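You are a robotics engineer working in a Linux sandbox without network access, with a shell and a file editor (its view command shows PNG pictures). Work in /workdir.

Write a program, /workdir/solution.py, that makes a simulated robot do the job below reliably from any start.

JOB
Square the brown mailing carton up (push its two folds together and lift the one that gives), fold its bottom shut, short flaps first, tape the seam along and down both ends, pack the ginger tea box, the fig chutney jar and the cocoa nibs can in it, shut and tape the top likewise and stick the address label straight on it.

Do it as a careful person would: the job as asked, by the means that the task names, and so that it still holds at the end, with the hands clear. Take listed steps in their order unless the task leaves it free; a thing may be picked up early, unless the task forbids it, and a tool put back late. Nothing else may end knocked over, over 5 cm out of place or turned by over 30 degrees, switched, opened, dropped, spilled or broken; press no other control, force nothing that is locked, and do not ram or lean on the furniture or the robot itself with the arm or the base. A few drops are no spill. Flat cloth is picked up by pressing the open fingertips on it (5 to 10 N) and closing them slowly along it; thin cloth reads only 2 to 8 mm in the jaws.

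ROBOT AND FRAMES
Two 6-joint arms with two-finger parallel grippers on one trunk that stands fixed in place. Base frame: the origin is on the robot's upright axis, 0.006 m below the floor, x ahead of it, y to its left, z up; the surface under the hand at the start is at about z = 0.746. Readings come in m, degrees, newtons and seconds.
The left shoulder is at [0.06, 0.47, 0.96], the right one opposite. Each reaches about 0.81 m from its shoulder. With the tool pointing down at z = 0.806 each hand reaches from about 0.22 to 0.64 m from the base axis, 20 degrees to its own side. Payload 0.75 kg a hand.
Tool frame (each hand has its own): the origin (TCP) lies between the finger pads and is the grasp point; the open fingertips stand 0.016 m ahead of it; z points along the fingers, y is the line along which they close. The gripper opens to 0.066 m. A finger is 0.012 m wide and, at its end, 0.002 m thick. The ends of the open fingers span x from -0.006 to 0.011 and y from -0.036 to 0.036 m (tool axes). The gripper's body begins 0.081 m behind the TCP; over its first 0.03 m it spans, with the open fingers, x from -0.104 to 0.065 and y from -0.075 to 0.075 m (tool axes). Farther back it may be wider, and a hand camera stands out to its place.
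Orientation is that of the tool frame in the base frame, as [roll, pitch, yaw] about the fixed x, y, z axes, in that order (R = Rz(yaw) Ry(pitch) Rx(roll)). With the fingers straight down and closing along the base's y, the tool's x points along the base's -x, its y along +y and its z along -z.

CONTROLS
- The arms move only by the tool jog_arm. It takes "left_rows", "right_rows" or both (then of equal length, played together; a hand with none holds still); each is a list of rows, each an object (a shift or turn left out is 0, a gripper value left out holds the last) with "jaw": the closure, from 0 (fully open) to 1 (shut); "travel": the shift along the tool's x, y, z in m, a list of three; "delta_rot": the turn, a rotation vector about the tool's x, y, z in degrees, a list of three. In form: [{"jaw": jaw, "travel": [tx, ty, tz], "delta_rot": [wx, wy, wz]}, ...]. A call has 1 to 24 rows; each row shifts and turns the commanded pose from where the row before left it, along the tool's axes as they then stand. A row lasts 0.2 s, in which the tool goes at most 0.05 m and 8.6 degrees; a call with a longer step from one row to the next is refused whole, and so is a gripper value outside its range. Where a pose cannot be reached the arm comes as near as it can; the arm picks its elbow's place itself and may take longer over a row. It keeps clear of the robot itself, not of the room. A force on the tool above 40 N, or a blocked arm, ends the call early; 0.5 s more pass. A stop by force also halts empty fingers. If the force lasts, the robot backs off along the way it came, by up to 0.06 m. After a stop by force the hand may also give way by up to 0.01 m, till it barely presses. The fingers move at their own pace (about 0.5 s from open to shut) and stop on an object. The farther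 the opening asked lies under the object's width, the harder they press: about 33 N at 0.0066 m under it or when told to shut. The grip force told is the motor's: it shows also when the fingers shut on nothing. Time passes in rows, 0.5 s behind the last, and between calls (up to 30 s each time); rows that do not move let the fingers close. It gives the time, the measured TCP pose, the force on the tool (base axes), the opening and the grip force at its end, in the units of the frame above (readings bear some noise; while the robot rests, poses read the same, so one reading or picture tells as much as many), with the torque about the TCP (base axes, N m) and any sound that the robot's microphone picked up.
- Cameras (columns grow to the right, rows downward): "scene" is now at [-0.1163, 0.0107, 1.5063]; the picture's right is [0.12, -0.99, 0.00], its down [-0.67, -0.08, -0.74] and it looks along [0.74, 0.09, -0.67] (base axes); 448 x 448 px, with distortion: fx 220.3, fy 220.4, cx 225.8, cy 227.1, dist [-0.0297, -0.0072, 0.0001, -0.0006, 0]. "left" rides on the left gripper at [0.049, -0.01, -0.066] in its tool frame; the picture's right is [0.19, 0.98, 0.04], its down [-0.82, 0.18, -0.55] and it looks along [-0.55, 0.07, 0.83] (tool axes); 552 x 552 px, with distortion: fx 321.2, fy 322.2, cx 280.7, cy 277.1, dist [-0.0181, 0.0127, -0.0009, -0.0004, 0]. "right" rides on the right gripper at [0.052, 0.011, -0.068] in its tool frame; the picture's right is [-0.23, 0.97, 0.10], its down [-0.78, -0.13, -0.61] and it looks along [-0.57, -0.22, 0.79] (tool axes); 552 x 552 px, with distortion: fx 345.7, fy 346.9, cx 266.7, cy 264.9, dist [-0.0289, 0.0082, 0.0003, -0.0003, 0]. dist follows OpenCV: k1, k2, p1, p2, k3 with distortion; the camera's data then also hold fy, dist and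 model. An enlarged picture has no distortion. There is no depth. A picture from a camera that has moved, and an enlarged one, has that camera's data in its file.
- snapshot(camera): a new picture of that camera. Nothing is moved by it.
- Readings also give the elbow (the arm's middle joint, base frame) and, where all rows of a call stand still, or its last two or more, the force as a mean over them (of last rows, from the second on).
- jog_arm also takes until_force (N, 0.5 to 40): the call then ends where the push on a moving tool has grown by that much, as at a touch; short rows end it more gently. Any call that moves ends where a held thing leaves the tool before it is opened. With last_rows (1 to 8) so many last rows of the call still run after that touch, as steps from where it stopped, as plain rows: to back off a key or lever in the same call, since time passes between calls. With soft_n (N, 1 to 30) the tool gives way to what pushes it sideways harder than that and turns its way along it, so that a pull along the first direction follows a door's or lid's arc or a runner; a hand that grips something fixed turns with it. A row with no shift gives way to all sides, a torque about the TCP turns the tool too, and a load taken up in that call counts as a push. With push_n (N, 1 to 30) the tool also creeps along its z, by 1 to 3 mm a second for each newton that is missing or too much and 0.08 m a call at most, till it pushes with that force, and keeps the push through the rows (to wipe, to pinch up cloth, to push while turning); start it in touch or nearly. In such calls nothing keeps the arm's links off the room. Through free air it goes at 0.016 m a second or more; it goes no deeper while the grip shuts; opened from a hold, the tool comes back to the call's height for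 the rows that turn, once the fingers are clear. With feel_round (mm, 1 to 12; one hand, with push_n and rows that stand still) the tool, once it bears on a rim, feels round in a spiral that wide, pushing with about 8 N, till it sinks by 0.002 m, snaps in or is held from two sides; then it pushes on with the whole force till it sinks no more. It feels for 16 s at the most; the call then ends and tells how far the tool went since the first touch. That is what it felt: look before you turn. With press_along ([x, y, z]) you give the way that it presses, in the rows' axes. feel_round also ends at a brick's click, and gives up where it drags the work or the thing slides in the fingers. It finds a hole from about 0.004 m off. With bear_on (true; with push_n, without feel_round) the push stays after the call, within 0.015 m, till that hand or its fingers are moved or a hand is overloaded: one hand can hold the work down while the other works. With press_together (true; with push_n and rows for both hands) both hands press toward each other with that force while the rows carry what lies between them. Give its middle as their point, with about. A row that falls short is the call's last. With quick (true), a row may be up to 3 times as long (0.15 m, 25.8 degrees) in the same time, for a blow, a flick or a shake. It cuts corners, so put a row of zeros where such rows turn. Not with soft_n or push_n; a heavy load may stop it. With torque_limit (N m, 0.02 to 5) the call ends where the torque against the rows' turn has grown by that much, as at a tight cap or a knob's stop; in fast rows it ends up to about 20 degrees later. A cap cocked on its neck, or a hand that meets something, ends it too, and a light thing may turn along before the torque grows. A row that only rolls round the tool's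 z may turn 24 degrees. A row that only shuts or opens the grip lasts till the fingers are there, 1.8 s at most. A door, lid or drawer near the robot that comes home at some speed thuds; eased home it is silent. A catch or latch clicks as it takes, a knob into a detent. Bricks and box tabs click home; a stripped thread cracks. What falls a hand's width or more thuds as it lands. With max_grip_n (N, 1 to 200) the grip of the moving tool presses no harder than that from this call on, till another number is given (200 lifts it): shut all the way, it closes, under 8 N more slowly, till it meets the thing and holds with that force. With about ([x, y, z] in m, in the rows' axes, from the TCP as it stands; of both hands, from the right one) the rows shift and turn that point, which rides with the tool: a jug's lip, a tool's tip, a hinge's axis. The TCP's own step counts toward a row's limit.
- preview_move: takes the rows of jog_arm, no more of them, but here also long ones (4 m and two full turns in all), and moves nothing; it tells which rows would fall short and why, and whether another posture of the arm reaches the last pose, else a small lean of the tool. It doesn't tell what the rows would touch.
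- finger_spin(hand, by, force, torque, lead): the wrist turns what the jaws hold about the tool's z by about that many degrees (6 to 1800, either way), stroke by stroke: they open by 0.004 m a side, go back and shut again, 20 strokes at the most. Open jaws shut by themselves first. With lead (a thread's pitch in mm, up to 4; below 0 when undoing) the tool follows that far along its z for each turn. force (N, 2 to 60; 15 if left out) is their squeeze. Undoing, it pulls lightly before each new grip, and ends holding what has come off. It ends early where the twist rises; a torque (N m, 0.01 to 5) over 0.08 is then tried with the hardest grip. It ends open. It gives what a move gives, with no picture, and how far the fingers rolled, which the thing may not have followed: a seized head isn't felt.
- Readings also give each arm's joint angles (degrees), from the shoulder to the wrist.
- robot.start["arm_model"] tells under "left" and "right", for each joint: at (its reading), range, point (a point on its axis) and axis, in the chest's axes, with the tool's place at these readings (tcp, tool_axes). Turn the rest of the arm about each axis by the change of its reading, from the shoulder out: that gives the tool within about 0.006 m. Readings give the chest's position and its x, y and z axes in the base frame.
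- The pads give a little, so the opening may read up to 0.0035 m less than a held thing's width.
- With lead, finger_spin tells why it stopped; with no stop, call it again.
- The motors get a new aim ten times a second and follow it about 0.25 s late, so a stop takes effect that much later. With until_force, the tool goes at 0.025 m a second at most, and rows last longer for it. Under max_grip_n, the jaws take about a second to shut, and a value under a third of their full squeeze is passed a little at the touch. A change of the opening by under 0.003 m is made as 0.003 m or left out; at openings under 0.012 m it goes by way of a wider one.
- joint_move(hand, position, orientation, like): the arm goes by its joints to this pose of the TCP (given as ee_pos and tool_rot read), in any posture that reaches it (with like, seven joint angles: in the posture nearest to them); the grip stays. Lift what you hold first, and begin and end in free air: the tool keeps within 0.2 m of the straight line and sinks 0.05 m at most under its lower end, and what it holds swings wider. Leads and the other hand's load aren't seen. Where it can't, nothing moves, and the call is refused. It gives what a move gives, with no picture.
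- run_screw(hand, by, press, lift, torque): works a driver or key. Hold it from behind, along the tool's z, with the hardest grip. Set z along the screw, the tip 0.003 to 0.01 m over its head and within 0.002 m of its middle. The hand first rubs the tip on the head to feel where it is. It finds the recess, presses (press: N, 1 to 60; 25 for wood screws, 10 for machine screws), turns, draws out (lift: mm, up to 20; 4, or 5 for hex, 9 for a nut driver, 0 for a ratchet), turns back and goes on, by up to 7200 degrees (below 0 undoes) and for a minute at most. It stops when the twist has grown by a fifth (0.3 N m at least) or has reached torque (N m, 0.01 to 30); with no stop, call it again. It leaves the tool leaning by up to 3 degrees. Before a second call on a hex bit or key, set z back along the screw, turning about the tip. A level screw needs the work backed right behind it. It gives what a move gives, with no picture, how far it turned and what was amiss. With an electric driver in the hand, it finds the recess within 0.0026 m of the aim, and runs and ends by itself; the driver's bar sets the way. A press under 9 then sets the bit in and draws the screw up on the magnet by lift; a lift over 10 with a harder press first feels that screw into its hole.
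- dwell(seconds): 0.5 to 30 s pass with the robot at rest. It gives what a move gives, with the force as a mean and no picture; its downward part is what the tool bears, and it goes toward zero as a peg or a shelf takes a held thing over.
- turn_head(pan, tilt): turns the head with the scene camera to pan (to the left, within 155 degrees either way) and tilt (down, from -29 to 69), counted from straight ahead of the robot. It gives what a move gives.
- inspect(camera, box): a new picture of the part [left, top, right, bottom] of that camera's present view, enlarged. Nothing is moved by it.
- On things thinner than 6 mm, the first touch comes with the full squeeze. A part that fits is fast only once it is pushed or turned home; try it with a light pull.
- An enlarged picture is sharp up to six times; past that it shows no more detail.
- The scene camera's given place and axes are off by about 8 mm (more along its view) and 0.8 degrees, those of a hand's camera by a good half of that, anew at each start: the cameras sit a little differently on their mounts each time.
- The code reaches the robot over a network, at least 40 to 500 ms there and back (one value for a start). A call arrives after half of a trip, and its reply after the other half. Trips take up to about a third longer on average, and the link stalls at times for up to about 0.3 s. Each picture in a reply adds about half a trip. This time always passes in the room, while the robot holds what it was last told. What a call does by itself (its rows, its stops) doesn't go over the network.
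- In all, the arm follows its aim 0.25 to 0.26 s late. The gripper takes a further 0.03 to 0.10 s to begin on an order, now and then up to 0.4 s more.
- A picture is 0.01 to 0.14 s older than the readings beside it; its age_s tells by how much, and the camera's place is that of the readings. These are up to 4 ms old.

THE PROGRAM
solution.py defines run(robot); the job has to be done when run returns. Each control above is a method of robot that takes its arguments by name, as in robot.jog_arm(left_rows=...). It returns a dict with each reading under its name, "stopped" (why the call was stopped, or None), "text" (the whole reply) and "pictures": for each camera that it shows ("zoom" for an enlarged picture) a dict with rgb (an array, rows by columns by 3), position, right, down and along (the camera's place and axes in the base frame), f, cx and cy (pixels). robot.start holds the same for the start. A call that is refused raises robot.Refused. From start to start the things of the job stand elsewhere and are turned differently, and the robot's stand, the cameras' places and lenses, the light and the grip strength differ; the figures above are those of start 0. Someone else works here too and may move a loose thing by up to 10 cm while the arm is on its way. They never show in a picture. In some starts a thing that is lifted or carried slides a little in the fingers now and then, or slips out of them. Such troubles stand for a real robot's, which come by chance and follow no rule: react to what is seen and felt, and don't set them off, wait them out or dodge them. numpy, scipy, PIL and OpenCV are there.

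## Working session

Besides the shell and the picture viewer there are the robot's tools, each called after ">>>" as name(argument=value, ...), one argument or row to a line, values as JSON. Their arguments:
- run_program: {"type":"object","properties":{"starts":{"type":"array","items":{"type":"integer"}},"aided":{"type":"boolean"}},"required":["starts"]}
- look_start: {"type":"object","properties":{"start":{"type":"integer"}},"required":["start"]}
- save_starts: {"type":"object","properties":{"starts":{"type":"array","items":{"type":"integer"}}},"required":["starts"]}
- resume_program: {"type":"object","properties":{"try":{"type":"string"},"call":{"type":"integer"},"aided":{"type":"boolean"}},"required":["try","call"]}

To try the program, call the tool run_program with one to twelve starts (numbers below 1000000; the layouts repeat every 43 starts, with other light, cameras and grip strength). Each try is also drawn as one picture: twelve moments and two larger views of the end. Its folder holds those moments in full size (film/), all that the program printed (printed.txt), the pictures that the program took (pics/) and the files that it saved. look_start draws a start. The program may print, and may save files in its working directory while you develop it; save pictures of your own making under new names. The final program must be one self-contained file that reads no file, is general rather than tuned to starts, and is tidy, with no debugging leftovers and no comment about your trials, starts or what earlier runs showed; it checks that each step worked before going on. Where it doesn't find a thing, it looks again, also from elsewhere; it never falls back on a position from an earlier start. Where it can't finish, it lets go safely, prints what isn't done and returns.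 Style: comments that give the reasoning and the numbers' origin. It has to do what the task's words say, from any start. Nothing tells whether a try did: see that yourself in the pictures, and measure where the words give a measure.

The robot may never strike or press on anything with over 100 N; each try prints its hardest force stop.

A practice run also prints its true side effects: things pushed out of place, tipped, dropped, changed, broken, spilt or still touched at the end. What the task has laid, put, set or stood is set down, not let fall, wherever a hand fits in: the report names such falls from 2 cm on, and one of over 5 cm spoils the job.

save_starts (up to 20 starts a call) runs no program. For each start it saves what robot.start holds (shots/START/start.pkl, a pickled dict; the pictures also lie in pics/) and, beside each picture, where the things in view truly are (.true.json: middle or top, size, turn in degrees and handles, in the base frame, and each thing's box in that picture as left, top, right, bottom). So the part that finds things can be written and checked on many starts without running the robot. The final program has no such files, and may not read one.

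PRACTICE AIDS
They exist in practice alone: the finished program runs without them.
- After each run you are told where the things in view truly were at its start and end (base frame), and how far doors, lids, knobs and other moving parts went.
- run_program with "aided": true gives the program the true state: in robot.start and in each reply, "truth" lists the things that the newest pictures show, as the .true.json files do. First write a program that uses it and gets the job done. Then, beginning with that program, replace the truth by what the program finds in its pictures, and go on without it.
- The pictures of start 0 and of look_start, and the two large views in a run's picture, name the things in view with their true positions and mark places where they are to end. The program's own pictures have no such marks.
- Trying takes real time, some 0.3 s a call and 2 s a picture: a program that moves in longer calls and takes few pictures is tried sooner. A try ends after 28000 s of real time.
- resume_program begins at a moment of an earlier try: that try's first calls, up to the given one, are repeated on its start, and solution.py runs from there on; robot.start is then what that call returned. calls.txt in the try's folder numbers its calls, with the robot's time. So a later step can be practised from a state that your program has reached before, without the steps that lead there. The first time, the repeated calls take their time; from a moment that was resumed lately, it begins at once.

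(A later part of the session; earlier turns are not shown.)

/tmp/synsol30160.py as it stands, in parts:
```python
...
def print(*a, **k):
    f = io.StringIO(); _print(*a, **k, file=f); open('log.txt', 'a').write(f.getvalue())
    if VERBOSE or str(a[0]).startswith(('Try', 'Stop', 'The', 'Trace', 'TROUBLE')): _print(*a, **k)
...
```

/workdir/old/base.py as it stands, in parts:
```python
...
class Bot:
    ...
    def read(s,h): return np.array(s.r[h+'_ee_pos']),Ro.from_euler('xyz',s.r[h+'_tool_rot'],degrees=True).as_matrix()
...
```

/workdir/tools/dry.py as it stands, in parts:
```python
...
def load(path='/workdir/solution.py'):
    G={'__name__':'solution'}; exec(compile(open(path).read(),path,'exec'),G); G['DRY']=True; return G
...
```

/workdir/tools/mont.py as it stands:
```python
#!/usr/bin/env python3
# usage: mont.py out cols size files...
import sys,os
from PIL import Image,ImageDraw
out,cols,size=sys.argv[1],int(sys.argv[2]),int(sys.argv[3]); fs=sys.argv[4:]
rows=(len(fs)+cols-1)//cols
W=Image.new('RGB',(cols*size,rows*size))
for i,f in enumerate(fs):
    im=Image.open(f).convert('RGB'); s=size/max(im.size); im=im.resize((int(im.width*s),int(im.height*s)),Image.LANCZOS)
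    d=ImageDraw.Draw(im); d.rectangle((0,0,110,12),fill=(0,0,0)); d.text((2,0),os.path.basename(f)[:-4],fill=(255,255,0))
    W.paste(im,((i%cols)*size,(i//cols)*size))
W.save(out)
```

```bash
cd /workdir && awk '/== 1/,/TROUBLE/' runs/127_start171/log.txt | cut -c1-135 | sed 's/ bbf.*//; s/ bw=.*//' | tail -48; ls runs/127_start171/fit*flat* | head -20 | xargs -n1 basename | tr '\n' ' '
```

```text
        true tilt 0 yaw -146.0 mid [ 0.175 -0.213  0.738] 
  spot (0.329 -0.214 -90) 0.013 [] 0s
  195 look flat_carton q0.78 (0.238 -0.169 -146) moved [0 0] 
        true tilt 0 yaw -146.0 mid [ 0.175 -0.213  0.738]
  196 look tea_box q0.92 (0.400 0.121 61) moved [-2 -1] length=0.0798 width=0.0418 height=0.0572 err [6 3] -1 [0.079, 0.042, 0.062]
  197 look can q0.87 (0.381 -0.643 -28) moved [-1 -1] width=0.0512 height=0.069 err [0 0] -0 [0.05, 0.05, 0.071]
  198 look jar q0.18 (0.440 -0.733 -37) moved [24  7] width=0.054 height=0.064 err [24  7] -0 [0.052, 0.052, 0.066]
  199 look jar q0.62 (0.380 -0.643 -37) moved [-36  98] width=0.0509 height=0.066 err [-36  97] -0 [0.052, 0.052, 0.066]
  200 look jar q0.66 (0.380 -0.643 -37) moved [ 0 -1] width=0.0514 height=0.0652 err [-36  97] -0 [0.052, 0.052, 0.066]
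  203 look flat_carton q0.82 (0.238 -0.169 -146) moved [0 0] 
        true tilt 0 yaw -146.0 mid [ 0.175 -0.213  0.738] 
  spot (0.328 -0.214 -90) 0.013 [] 0s
  207 look flat_carton q0.78 (0.238 -0.169 -146) moved [0 0] 
        true tilt 0 yaw -146.0 mid [ 0.175 -0.213  0.738]
  208 look tea_box q0.90 (0.401 0.122 62) moved [0 0] length=0.0789 width=0.0423 height=0.056 err [7 4] -0 [0.079, 0.042, 0.062]
  209 look can q0.87 (0.380 -0.643 -28) moved [-2  0] width=0.0507 height=0.0692 err [-1  0] -0 [0.05, 0.05, 0.071]
  210 look jar q0.66 (0.380 -0.643 -37) moved [0 0] width=0.0511 height=0.0652 err [-36  97] -0 [0.052, 0.052, 0.066]
  215 look flat_carton q0.83 (0.239 -0.166 -146) moved [ 3 -1] 
        true tilt 0 yaw -146.0 mid [ 0.176 -0.209  0.738] 
  spot (0.329 -0.226 -90) 0.013 [] 0s
  219 look flat_carton q0.78 (0.239 -0.166 -146) moved [0 0] 
        true tilt 0 yaw -146.0 mid [ 0.176 -0.209  0.738]
  220 look tea_box q0.93 (0.400 0.121 61) moved [-1 -1] length=0.0805 width=0.0417 height=0.0564 err [6 3] -1 [0.079, 0.042, 0.062]
  221 look can q0.85 (0.381 -0.643 -28) moved [-1 -1] width=0.0515 height=0.0682 err [0 0] -0 [0.05, 0.05, 0.071]
  222 look jar q0.69 (0.380 -0.643 -37) moved [0 1] width=0.0505 height=0.068 err [-36  97] -0 [0.052, 0.052, 0.066]
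  227 look flat_carton q0.82 (0.238 -0.177 -146) moved [0 1] 
        true tilt 0 yaw -146.0 mid [ 0.174 -0.22   0.738] 
  spot (0.328 -0.222 -90) 0.013 [] 0s
  231 look flat_carton q0.79 (0.238 -0.177 -146) moved [0 0] 
        true tilt 0 yaw -146.0 mid [ 0.174 -0.22   0.738]
  232 look tea_box q0.90 (0.402 0.122 62) moved [0 0] length=0.0792 width=0.0422 height=0.056 err [8 4] -0 [0.079, 0.042, 0.062]
  233 look can q0.90 (0.381 -0.643 -28) moved [-1 -1] width=0.0513 height=0.0689 err [0 0] -0 [0.05, 0.05, 0.071]
  234 look jar q0.62 (0.380 -0.643 -37) moved [0 0] width=0.0506 height=0.068 err [-36  97] -0 [0.052, 0.052, 0.066]
  235 look jar q0.62 (0.381 -0.642 -37) moved [0 1] width=0.0503 height=0.0672 err [-35  98] -0 [0.052, 0.052, 0.066]
  236 look jar q0.62 (0.380 -0.643 -37) moved [ 0 -1] width=0.0504 height=0.068 err [-36  97] -0 [0.052, 0.052, 0.066]
  241 look flat_carton q0.83 (0.237 -0.174 -146) moved [1 0] 
        true tilt 0 yaw -146.0 mid [ 0.174 -0.218  0.738] 
  spot (0.327 -0.219 -90) 0.013 [] 0s
  245 look flat_carton q0.78 (0.237 -0.175 -146) moved [0 0] 
        true tilt 0 yaw -146.0 mid [ 0.174 -0.218  0.738]
  246 look tea_box q0.92 (0.400 0.121 61) moved [-2 -1] length=0.08 width=0.0418 height=0.0573 err [6 3] -1 [0.079, 0.042, 0.062]
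  247 look can q0.89 (0.381 -0.643 -28) moved [-1 -1] width=0.0513 height=0.069 err [0 0] -0 [0.05, 0.05, 0.071]
  248 look jar q0.64 (0.381 -0.643 -37) moved [0 0] width=0.051 height=0.0646 err [-35  97] -0 [0.052, 0.052, 0.066]
  249 look jar q0.62 (0.381 -0.643 -37) moved [0 1] width=0.0504 height=0.0653 err [-35  97] -0 [0.052, 0.052, 0.066]
  250 look jar q0.64 (0.381 -0.643 -37) moved [ 0 -1] width=0.0509 height=0.0646 err [-35  97] -0 [0.052, 0.052, 0.066]
  255 look flat_carton q0.82 (0.238 -0.171 -146) moved [2 0] 
        true tilt 0 yaw -146.0 mid [ 0.175 -0.214  0.738] 
TROUBLE n=255 square_up make_room: the carton does not come to where it can be opened
fit012_flat_carton.jpg fit013_flat_carton.jpg fit014_flat_carton.jpg fit062_flat_carton.jpg fit069_flat_carton.jpg fit145_flat_carton.jpg fit152_flat_carton.jpg fit155_flat_carton.jpg fit162_flat_carton.jpg fit163_flat_carton.jpg fit164_flat_carton.jpg fit167_flat_carton.jpg fit176_flat_carton.jpg fit177_flat_carton.jpg fit178_flat_carton.jpg fit181_flat_carton.jpg fit191_flat_carton.jpg fit195_flat_carton.jpg fit203_flat_carton.jpg fit207_flat_carton.jpg 
```

```bash
cd /workdir && for r in 171 214; do awk '/== 1/,/TROUBLE|== 2/' runs/127_start$r/log.txt | grep -E "flat_carton|spot|drag|jar" | cut -c1-100 | sed 's/width=.*//' | head -32; echo; done; tools/mont.py /tmp/m.png 4 330 runs/127_start171/fit{155,164,167,178}_flat_carton.jpg $(ls runs/127_start171/fit*_jar.jpg | sed -n '8,9p') runs/127_start171/fit{198,200}_jar.jpg
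```

```text
  69 look flat_carton q0.86 (0.329 -0.335 -115) moved [0 0] 
  spot (0.329 -0.260 -83) 0.002 ['gin', 'coc', 'fig'] 1s
  spot (0.329 -0.230 -90) 0.013 ['gin', 'coc', 'fig'] 2s
  spot (0.350 -0.222 -76) 0.009 ['gin', 'coc', 'fig'] 13s
  72 look jar q0.93 (0.322 -0.047 -90) moved [0 0] 
  79 look jar q0.94 (0.322 -0.047 -90) moved [0 0] 
  96 look jar q0.93 (0.322 -0.047 -90) moved [0 0] 
  100 look jar q0.93 (0.322 -0.047 -90) moved [0 0] 
  118 look jar(hand) q0.88 (0.322 -0.048 -90) moved [ 0 -1] 
  124 look jar(hand) q0.92 (0.322 -0.049 -90) moved [ 0 -1] 
  133 look jar(hand) q0.88 (0.417 -0.740 -37) moved [-3  0] 
  spot (0.329 -0.230 -90) 0.013 [] 1s
  145 look flat_carton q0.85 (0.330 -0.335 -115) moved [1 0] 
  150 look jar q0.73 (0.416 -0.742 -37) moved [ 0 -2] 
  152 look flat_carton q0.87 (0.330 -0.335 -115) moved [1 0] 
  spot (0.330 -0.230 -90) 0.013 [] 1s
  155 look flat_carton q0.86 (0.330 -0.335 -115) moved [0 0] 
  158 look jar q0.73 (0.416 -0.742 -37) moved [ 0 -2] 
  162 look flat_carton q0.60 (0.293 -0.261 -123) moved [-7  0] 
  163 look flat_carton q0.85 (0.295 -0.257 -125) moved [-6  4] 
  164 look flat_carton q0.86 (0.294 -0.257 -125) moved [0 0] 
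  spot (0.324 -0.227 -90) 0.013 [] 0s
  167 look flat_carton q0.84 (0.294 -0.257 -125) moved [0 0] 
  170 look jar q0.46 (0.411 -0.739 -37) moved [-5  1] 
  171 look jar q0.52 (0.380 -0.643 -37) moved [-36  98] 
  172 look jar q0.55 (0.381 -0.643 -37) moved [0 0] 
  176 look flat_carton q0.39 (0.247 -0.208 -132) moved [-15   0] 
  177 look flat_carton q0.84 (0.253 -0.198 -141) moved [-8 10] 
  178 look flat_carton q0.84 (0.253 -0.198 -141) moved [ 0 -1] 
  spot (0.323 -0.213 -90) 0.013 [] 0s
  181 look flat_carton q0.80 (0.253 -0.198 -141) moved [0 1] 
  184 look jar q0.30 (0.418 -0.742 -37) moved [ 1 -2] 

  69 look flat_carton q0.88 (0.329 -0.341 -115) moved [0 0] 
  spot (0.329 -0.266 -83) -0.001 ['gin', 'coc', 'fig'] 1s
  spot (0.319 -0.236 -90) 0.012 ['gin', 'coc', 'fig'] 1s
  spot (0.350 -0.222 -76) 0.008 ['gin', 'coc', 'fig'] 12s
  72 look jar q0.95 (0.322 -0.055 -90) moved [0 0] 
  79 look jar q0.95 (0.322 -0.055 -90) moved [0 0] 
  96 look jar q0.94 (0.322 -0.055 -90) moved [0 0] 
  112 look jar(hand) q0.91 (0.323 -0.054 -90) moved [1 1] 
  118 look jar(hand) q0.92 (0.323 -0.054 -90) moved [0 0] 
  127 look jar(hand) q0.90 (0.458 -0.642 -23) moved [-2 -2] 
  spot (0.349 -0.221 -83) 0.013 [] 1s
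  139 look flat_carton q0.86 (0.329 -0.341 -115) moved [0 0] 
  142 look jar q0.92 (0.455 -0.640 -23) moved [-3  2] 
  146 look flat_carton q0.88 (0.309 -0.267 -112) moved [ 3 -3] 
  spot (0.319 -0.237 -90) 0.012 [] 0s
  149 look flat_carton q0.87 (0.310 -0.267 -112) moved [1 0] 
  152 look jar q0.90 (0.455 -0.640 -23) moved [-2  2] 
  156 look flat_carton q0.85 (0.281 -0.229 -112) moved [3 0] 
  spot (0.321 -0.229 -90) 0.013 [] 0s
  156 enter left 0.008 #1 [-64.  55.  50. -22.  46.  39.] ['drag', 'enter_carton']
  158 enter right 0.010 #8 [ 18. -10. 146.   0.  44.  40.] ['drag', 'enter_carton']
  160 look flat_carton q0.81 (0.281 -0.229 -112) moved [0 0] 
  163 look jar q0.41 (0.454 -0.642 -23) moved [-3  0] 
  164 look jar q0.53 (0.360 -0.682 -23) moved [-98 -40] 
  165 look jar q0.53 (0.359 -0.682 -23) moved [0 0] 
  168 look flat_carton q0.85 (0.322 -0.228 -91) moved [1 1] 
  spot (0.322 -0.228 -91) 0.011 [] 0s
  172 look flat_carton q0.89 (0.322 -0.228 -91) moved [0 0] 
  175 look jar q0.54 (0.455 -0.632 -23) moved [-3 10] 
  176 look jar q0.47 (0.362 -0.731 -23) moved [-96 -89] 
  177 look jar q0.49 (0.369 -0.741 -23) moved [ 7 -9] 
```

View /tmp/m.png

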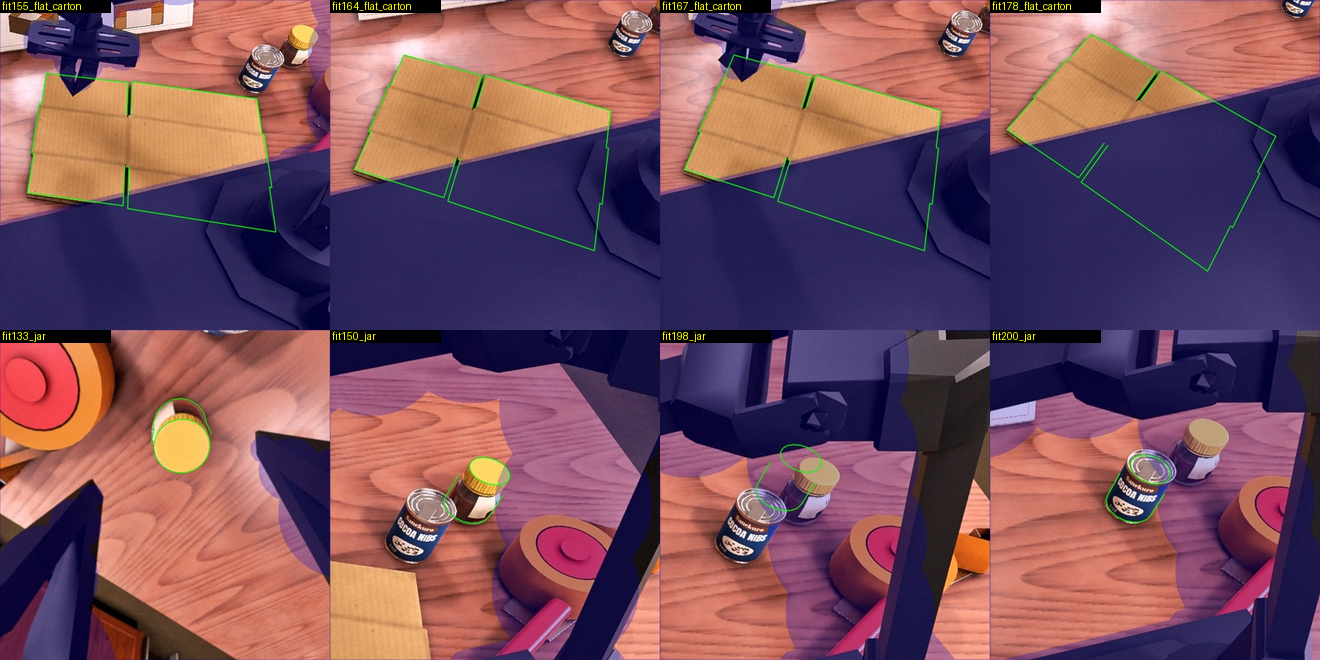

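```bash
cd /workdir && awk '/== 5/,/TROUBLE/' runs/127_start214/log.txt | cut -c1-150; python3 - <<'E'
exec(open('/workdir/tools/lab.py').read())
L=pickle.load(open('runs/127_start214/log.pkl','rb')); print(type(L),len(L),type(L[-1]),len(L[-1]))
E
cat tools/lb.py | head -20; tools/lb.py runs/127_start214 310 313 l 2>&1 | tail -5;  tools/lb.py runs/127_start214 310 313 r 2>&1 | tail -5; grep -B7 -m1 "Trying" runs/127_start174/log.txt | cut -c1-120; awk '/== 4/,/not free/' runs/127_start174/log.txt | grep -E "enter|gauge|tape_gun" | cut -c1-140; cat /tmp/synout.txt
```

```text
== 5 lay the carton down n=299 t=709
  300 look tea_box q0.89 (0.388 0.098 60) moved [ 4 -1] length=0.0823 width=0.0414 height=0.0564 err [ 5 -6] 0 [0.079, 0.042, 0.062]
  301 look can q0.97 (0.359 -0.682 -34) moved [-1  0] width=0.0516 height=0.0698 err [-1 -6] 0 [0.05, 0.05, 0.071]
  302 look jar q0.89 (0.455 -0.640 -23) moved [-3  2] width=0.0516 height=0.0676 err [-3 -4] -0 [0.052, 0.052, 0.066]
  302 enter left 0.009 #3 [ -54.   35.  105.   38.  -55. -113.] ['lay_down', 'roll']
  307 look taped_carton q0.83 (0.350 -0.220 -74) moved [0 1] skew=89.3
        true tilt 90 yaw -73.0 mid [ 0.35  -0.216  0.859] bbf=90 btf=-0 bw=90 fbf=90 ftf=1 lbf=90 ltf=-0 lw=90 rbf=90 rw=90
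   TXT 311 left hand out of reach, approached as far as the arm can: row 12 (row 12: the arm would meet the robot's body; short by 0.006 m and 0.0 deg
TROUBLE n=313 lay_down roll both trace _logged_play play: an arm could not follow its way
<class 'list'> 212 <class 'tuple'> 9
#!/usr/bin/env python3
# lb.py run first last [side]: the hands' logged places in the base frame
import sys,glob; sys.path.insert(0,'/workdir/tools')
from lab import *
R='/workdir/runs/'+sys.argv[1]; job,n,T,k=loads(open(sorted(glob.glob(R+'/ck01*.pkl'))[0],'rb').read(),None)
for n,side,motors,read,slide,push,q,w,force in pickle.load(open(R+'/log.pkl','rb')):
    a=getattr(job,side); q=q+a.offset
    if int(sys.argv[2])<=n<=int(sys.argv[3]) and side.startswith(''.join(sys.argv[4:])): print(n,side[0],np.round(read).astype(int),np.round(1000*(a.pose_at(q)@TIP)).astype(int),'off',np.round(1000*(a.pose_at(read+a.offset)@TIP-a.pose_at(q)@TIP)).astype(int),'P',np.round(push).astype(int),'F',np.round(force).astype(int))
Traceback (most recent call last):
  File "/workdir/tools/lb.py", line 5, in <module>
    R='/workdir/runs/'+sys.argv[1]; job,n,T,k=loads(open(sorted(glob.glob(R+'/ck01*.pkl'))[0],'rb').read(),None)
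                                                         ~~~~~~~~~~~~~~~~~~~~~~~~~~~~~~~~~^^^
IndexError: list index out of range
Traceback (most recent call last):
  File "/workdir/tools/lb.py", line 5, in <module>
    R='/workdir/runs/'+sys.argv[1]; job,n,T,k=loads(open(sorted(glob.glob(R+'/ck01*.pkl'))[0],'rb').read(),None)
                                                         ~~~~~~~~~~~~~~~~~~~~~~~~~~~~~~~~~^^^
IndexError: list index out of range
  87 look tea_box q0.35 (0.306 0.031 -110) moved [26 12] length=0.0877 width=0.0434 height=0.0639 err [-10 -32] -0 [0.08
  88 look tea_box q0.87 (0.321 0.059 -110) moved [41 39] length=0.0859 width=0.0433 height=0.0567 err [ 5 -4] -0 [0.084,
  89 look tea_box q0.92 (0.321 0.059 -110) moved [-1  0] length=0.0859 width=0.0434 height=0.0569 err [ 5 -4] -0 [0.084,
  90 look can q0.93 (0.394 0.018 -90) moved [1 0] width=0.0599 height=0.0671 err [ 2 -4] 0 [0.058, 0.058, 0.069]
  91 look jar q0.91 (0.354 -0.042 -90) moved [0 0] width=0.0528 height=0.0661 err [ 0 -4] 0 [0.052, 0.052, 0.066]
  91 enter right -0.007 #3 [ 68.  59.  24. -10. 105.  -3.] ['pick', 'hover']
TROUBLE n=91 square_up make_room clear bring carry pick hover enter: the right hand has no room or no reach for its way
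Trying again, as the right hand has no room or no reach for its way.
  271 look tape_gun(hand) q0.80 (0.226 -0.657 -14) moved [1 1]  err [-9 -2] -0 
  282 gauge: roller moved [16  0 -9] lean 38 | grip 30.4 true h[  3  -2 -11] slope 111 side -2 roller [182 -14 170] wall [-114    0]
  285 enter right -0.000 #2 [  33.  -31.  115.  -31.   51. -161.] ['tape', 'lay_strip']
  332 gauge: roller moved [ 20   0 -19] lean 41 | grip 30.5 true h[  4  -1 -10] slope 112 side -1 roller [182 -13 181] wall [-115   -2]
  332 enter right -0.011 #0 [ -92.  -14.  158. -125.  -43.   59.] ['lay_gun', 'put_down']
  336 enter right -0.011 #0 [ -92.  -14.  158. -125.  -43.   59.] ['let_go', 'put_down']
  336 enter right -0.011 #0 [ -92.  -14.  158. -125.  -43.   59.] ['let_go', 'put_down']
  336 enter right -0.011 #0 [ -92.  -14.  158. -125.  -43.   59.] ['let_go', 'put_down']
```

```bash
cd /workdir && cat /tmp/synout.txt | tail -50; ps aux | grep synth | head; wc -l src/*; cat tools/syn.sh
```

```text
161 42 -0.38 0.18 -7 941s 5 n=195 square_up make_room clear bring draw_out: the ginger tea box does not come away from the robot Stopped in 1 square the carton up the ginger tea box does not come away from the robot
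164 18 -0.41 0.21 -10 409s 1 n=207 tape persist tidy clear bring carry pick hover enter travel travel: the right hand is not free Stopped in 4 tape the bottom the right hand is not free
166 40 -0.39 0.28 -8 441s 1 n=217 tape persist tidy clear bring carry pick hover enter travel travel: the right hand is not free Stopped in 4 tape the bottom the right hand is not free
187 18 -0.34 0.24 -6 2712s 5 n=457 tape persist return_gun lay_gun put_down enter: the right hand has no room or no reach for its w Stopped in 11 tape the top the right hand has no room or no reach for its way
192 27 -0.37 0.14 -12 611s 5 n=178 tape take_gun hover enter: the right hand has no room or no reach for its way Stopped in 4 tape the bottom the right hand has no room or no reach for its way
222 13 -0.39 0.28 11 1127s 1 n=198 square_up make_room clear bring draw_out: the ginger tea box does not come away from the robot ok
261 15 -0.37 0.31 -10 1129s 1 n=172 square_up make_room drag enter_carton enter: the right hand has no room or no reach for its way ok
263 27 -0.38 0.29 -8 1129s 5 n=405 label take_label persist <lambda> shove_feeder enter: the left hand has no room or no reach for  Stopped in 12 stick the label on the left hand has no room or no reach for its way
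275 7 -0.37 0.14 -14 40s 5 n=68 square_up make_room clear take_gun hover enter: the right hand has no room or no reach for its wa Stopped in 1 square the carton up the right hand has no room or no reach for its way
123
agent    30610  0.0  0.0   4320  2688 ?        S    21:10   0:00 grep synth
   144 src/1_geometry.py
   351 src/2_arms.py
   168 src/3_pictures.py
   227 src/4_things.py
   117 src/5_calibration.py
   238 src/6_scene.py
   306 src/7_ways.py
   193 src/8_plan.py
   641 src/9_job.py
  2385 total
#!/bin/bash
# syn.sh first count
cd /workdir; export OMP_NUM_THREADS=1; h=$(($2/2)); tools/synth.py $1 $(($1+h)) > /tmp/s1.txt 2>&1 & tools/synth.py $(($1+h)) $(($1+$2)) > /tmp/s2.txt 2>&1; wait; cat /tmp/s1.txt /tmp/s2.txt | grep -v " 0  ok" | head -${3:-25}; cat /tmp/s1.txt /tmp/s2.txt | grep -c "ok$"
```

```bash
cd /workdir && cat src/8_plan.py
```

```text
# -------------------------------------------------------------------- choosing where to work

def points_in(blocks):
    return np.vstack([pose @ lattice(*[np.linspace(-h, h, 2 + int(h / .017)) for h in half])
                      for pose, half in blocks])


def gap_to(blocks, balls):
    return (distance_to(blocks, balls[:, :3]) - balls[:, 3]).min(initial=1)


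def swept_by(arm, path, *bulk):
    middles, radii = arm.balls(path, *bulk)
    return np.vstack([np.column_stack([posture, radii]) for posture in middles])


def in_way(thing, balls):
    return gap_to(thing.blocks(), balls) < .008


def apart(a, b):
    """How far two places are from each other; a turn counts like the way of the carton's end."""
    return norm(a.p - b.p) + END * np.radians(abs(wrapped(a.yaw - b.yaw)))


def best_spot(scene, spots, cost, foot, shapes, needs, enough, later=()):
    """The spot for the carton with the most room and reach to spare, less its cost.

    Given in the spot's frame, the points `foot` should be on the table and the blocks `shapes`
    have to be free; each of `needs` is an arm, the ways of which it has to manage one, its jaws'
    width and its load. Loose things in the way only count against a spot, as they can be moved,
    and not at all for the needs that come `later`, when they are gone.
    Gives the pose, its margin, and the balls that carton and arms take up near the table till then.
    """
    loose = {scene.gun: .006, **{good: .0015 for good in scene.goods}}
    fixed, body = scene.blocks(scene.carton, *loose), points_in(shapes)
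    best = SimpleNamespace(score=-1, margin=-1)
    for spot in sorted(spots, key=cost):
        least, points = max(best.score + cost(spot), -.005), spot @ body
        if least >= enough:
            break
        # The table goes on for 0.02 m beyond what is known of it, and at a pinch the carton may jut out a little.
        margin = min(enough, ramp(scene.on_table(spot @ foot), (-.05, -.01, .01), (-.005, .004, AMPLE)),
                     distance_to(fixed, points).min() + .01, distance_to(BODY, points[body[:, 2] > .02]).min(initial=1))
        balls = [np.column_stack([points, np.zeros(len(points))])]
        for arm, ways, width, load in [*needs, *later]:
            if margin > least:
                choice = arm.choose(spot @ ways, BODY + fixed, enough=enough, width=width, load=load)
                margin = min(margin, choice.margin)
                balls.append(swept_by(arm, choice.path, width, load))
        if margin > least:
            balls = np.vstack(balls[:1 + len(needs)])
            balls = balls[balls[:, 2] - balls[:, 3] < scene.table + .11]
            score = margin - cost(spot) - sum(bother for thing, bother in loose.items() if in_way(thing, balls))
            if score > best.score:
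                best = SimpleNamespace(pose=spot, score=score, margin=margin, balls=balls)
    if best.margin < -.005:
        raise Trouble('there is no spot with room enough to work on the carton')
    return best


def rolling_needs(arms, start, roll, end, part=slice(None)):
    return [(arm, [way[part] for way in ways], width, NOTHING)
            for arm, ways, width in zip(arms, rolling(start @ roll[0], end @ roll[1], roll[2]), (WIDE, 0))]


def working_spot(scene):
    """Where the standing carton is folded, taped, turned over, packed and labelled. The tape gun
    leaves the least choice: it needs the seam some 0.17 m to the left of the right shoulder."""
    def shutting(rim):
        return [(right, [joined(taping(Pose(), rim, SAGGED))], .022, carried(GUN_BALLS, SAGGED)),
                (left, cornering(rim), 0, NOTHING), (left, straddling(rim), WIDE, NOTHING),
                *[(arm, ways, WIDE, NOTHING) for arm, ways in zip(arms * 2, folding(rim))]]

    left, right = arms = scene.rig.arms
    needs = shutting(BOTTOM_UP) + rolling_needs(arms, Pose(), STAND_UP, Pose(), slice(-5, None))
    needs += rolling_needs(arms, Pose(), LAY_DOWN, ON_ITS_SIDE) + rolling_needs(arms, ON_ITS_SIDE, SET_UPRIGHT, Pose())
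    needs += [(right, packing(good.name, packing_grasps(good)[0]), WIDE, NOTHING) for good in scene.goods]
    later = shutting(UPRIGHT) + [(left, [labelling(PINCHES[0])], 0, NOTHING)]
    spots = [standing((x, y, scene.table), yaw) for x, y, yaw in
             lattice(np.arange(.305, .47, .015), np.arange(-.29, -.12, .0075), range(-88, -62, 2))]
    # The gun may be laid aside for a time, but in the end it needs its own place again.
    right_end = lattice((END,), (-SIDE, 0, SIDE), (.03,))
    spots = [spot for spot in spots if distance_to(scene.gun.blocks(), spot @ right_end).min() > .03]
    peels = [swept_by(left, left.choose([scene.feeder.pose @ way], BODY).path, 0, NOTHING)
             for pinch in PINCHES for way in peeling(pinch)]

    @functools.cache
    def crowding(spot):
        """By how much the carton would be in the way of the hand that takes the label."""
        carton = [block(spot, (-END, -SIDE, 0), (END, SIDE, UPRIGHT + 2 * CARD))]
        return max(0, .006 - max(gap_to(carton, balls) for balls in peels))

    return best_spot(scene, spots, crowding, lattice((-END, END), (-SIDE, SIDE), (0,)),
                     [block(Pose(), (-END, -SIDE - .02, 0), (END, TUBE - .015, .18))], needs, AMPLE, later)


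def dragging(xs, ys, angles=((90, 0), (180, 0), (0, 0), (0, 20))):
    """Ways to press on the flat carton, which is 0.008 m thick at its left fold and 0.012 m
    from its first crease on."""
    hands = [touching((x, y, ramp(x, (-.08, .04), (.008, .012))), tool(*hand), HEEL, -6 * Z)
             for y, x, hand in itertools.product(ys, xs, angles)]
    return [[above(pose, .09), pose] for pose in hands]


def sliding(here, goal):
    """The flat carton's way. It turns about its left fold, and late, as it may start out close along something."""
    shares, fold = vec(.1, .4, .7, .87, 1), Pose(-END * X)
    stretches = [(here @ fold).toward(goal @ fold, done) for done in (shares, shares ** 3)]
    return [Pose(along.p, turned.R) @ fold.inverse() for along, turned in zip(*stretches)]


def opening_spot(scene, bother):
    """Where the flat carton can be squared up, and then be taken between the hands: where it is,
    unless it can slide straight to a spot that is better by more than `bother`."""
    here, flat, arms = scene.carton.pose, flat_room(None), scene.rig.arms
    fixed, body = scene.feeder.blocks() + scene.leaflet.blocks(), points_in(flat)

    def swept(spot):
        return np.vstack([pose @ body for pose in sliding(here, spot)])

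    def cost(spot):
        # A tightly folded arm is so stiff that its hand jams on the table.
        span = norm(spot @ raising(FLAT)[1] @ (-HAND * Z) - arms[1].shoulder.p)
        return .4 * max(0, .28 - span) + (0 if spot is here else bother + .03 * apart(spot, here))

    least = min(.006, distance_to(fixed, here @ body).min() - .001)
    spots = [standing(here.p + (x, y, 0), yaw)
             for x, y, yaw in lattice(np.arange(-.12, .1, .01), np.arange(-.09, .22, .015), range(-104, -75, 7))]
    spots = [here] + [spot for spot in spots if distance_to(fixed, swept(spot)).min() > least]
    needs = [(arm, [way], WIDE, NOTHING) for arm, way in zip(arms, opening())]
    needs += rolling_needs(arms, Pose(X * .015), STAND_UP, Pose(), slice(4))
    best = best_spot(scene, spots, cost, lattice((-END, END + .05), (-.06, .06), (0,)),
                     flat + [block(Pose(), (-END - .06, -TUBE, .05), (END + WIDTH, TUBE, WIDTH))], needs, .013)
    best.balls = np.vstack([best.balls, np.pad(swept(best.pose), ((0, 0), (0, 1)))])
    return best


def plan_work(scene):
    """The working spot, and where the feeder is to stand meanwhile: aside, if there is no room otherwise."""
    trial, home, plans = copy.copy(scene), scene.feeder.pose, []
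    trial.feeder = copy.deepcopy(scene.feeder)
    for place in [home, home @ Pose(X * -.085), home @ Pose(X * -.17)]:
        trial.feeder.seen.pose = place
        if all(margin < -.002 for margin, _ in plans) and (place is home or scene.on_table([place.p]) > .03):
            with contextlib.suppress(Trouble):
                start, work = opening_spot(trial, .005), working_spot(trial)
                plans.append((min(start.margin, work.margin), SimpleNamespace(**vars(work), feeder=place)))
    if not plans:
        raise Trouble('there is no room on the table to work on the carton')
    return max(plans, key=lambda plan: plan[0])[1]


def places_for(scene, good, keep_clear, work):
    """Free places for an article: outside the balls `keep_clear` and the way to the tape gun, and a finger's
    room from the other goods. Those come first from which the right hand can pack it into a carton at `work`."""
    right, others = scene.rig.right, scene.blocks(good)
    fetch = right.choose(scene.gun.pose @ gun_ways(), BODY, enough=.01, width=WIDE)
    keep_clear = np.vstack([keep_clear, swept_by(right, fetch.path, WIDE)])
    goods = [part for other in scene.goods if other is not good for part in other.blocks()]
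    carton = [block(work, (-END, -SIDE, 0), (END, SIDE, UPRIGHT + FLAP))]
    radius = norm(good.blocks()[0][1][:2]) if good.turned else good.seen.width / 2
    ranked = []
    for point in lattice(np.arange(.24, .66, .02), np.arange(-.8, .4, .02), (scene.table,)):
        column = point + np.outer((0, .03, .06), Z)
        place = standing(point, atan2(*(point - right.shoulder.p)[1::-1]))
        if (scene.on_table([point]) > .03 and distance_to(BODY + others, column).min() > radius + .02
                and distance_to(goods, column).min() > radius + .04 and gap_to(good.blocks(place), keep_clear) > .02):
            far = norm(point - right.shoulder.p)
            margin = -1 if far > .72 else right.choose(place @ descents(packing_grasps(good)), width=WIDE, load=NOTHING,
                                                       blocks=BODY + carton + scene.blocks(good, scene.carton)).margin
            ranked.append((.001 * far - np.clip(margin, .003, .015), place))
    ranked.sort(key=lambda entry: entry[0])
    return [place @ standing(ZERO, yaw) for _, place in ranked for yaw in range(0, 360, 180 if good.turned else 60)]


def midway(places):
    """Those first that both hands reach best."""
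    return sorted(places, key=lambda place: norm(place.p[:2] - (.34, 0)))


def place_for_gun(scene, keep_clear):
    """The nearest free place for the tape gun, outside the balls `keep_clear`."""
    gun, others = scene.gun, BODY + scene.blocks(scene.gun)
    body, foot = points_in(gun_room(None)), np.array([ROLL, ROLLER, HANDLE])
    places = [standing(gun.pose.p + (x, y, 0), gun.pose.yaw + yaw)
              for x, y, yaw in lattice(np.arange(-.2, .21, .025), np.arange(-.25, .11, .025), range(-180, 180, 20))]
    for place in sorted(places, key=lambda place: apart(place, gun.pose)):
        if (scene.on_table(place @ foot) > .005 and distance_to(others, place @ body).min() > .02
                and gap_to(gun.blocks(place), keep_clear) > .018
                and scene.rig.right.choose(place @ gun_ways(), others, width=WIDE).margin > .008):
            return place
    raise Trouble('there is no free place for the tape gun')
```

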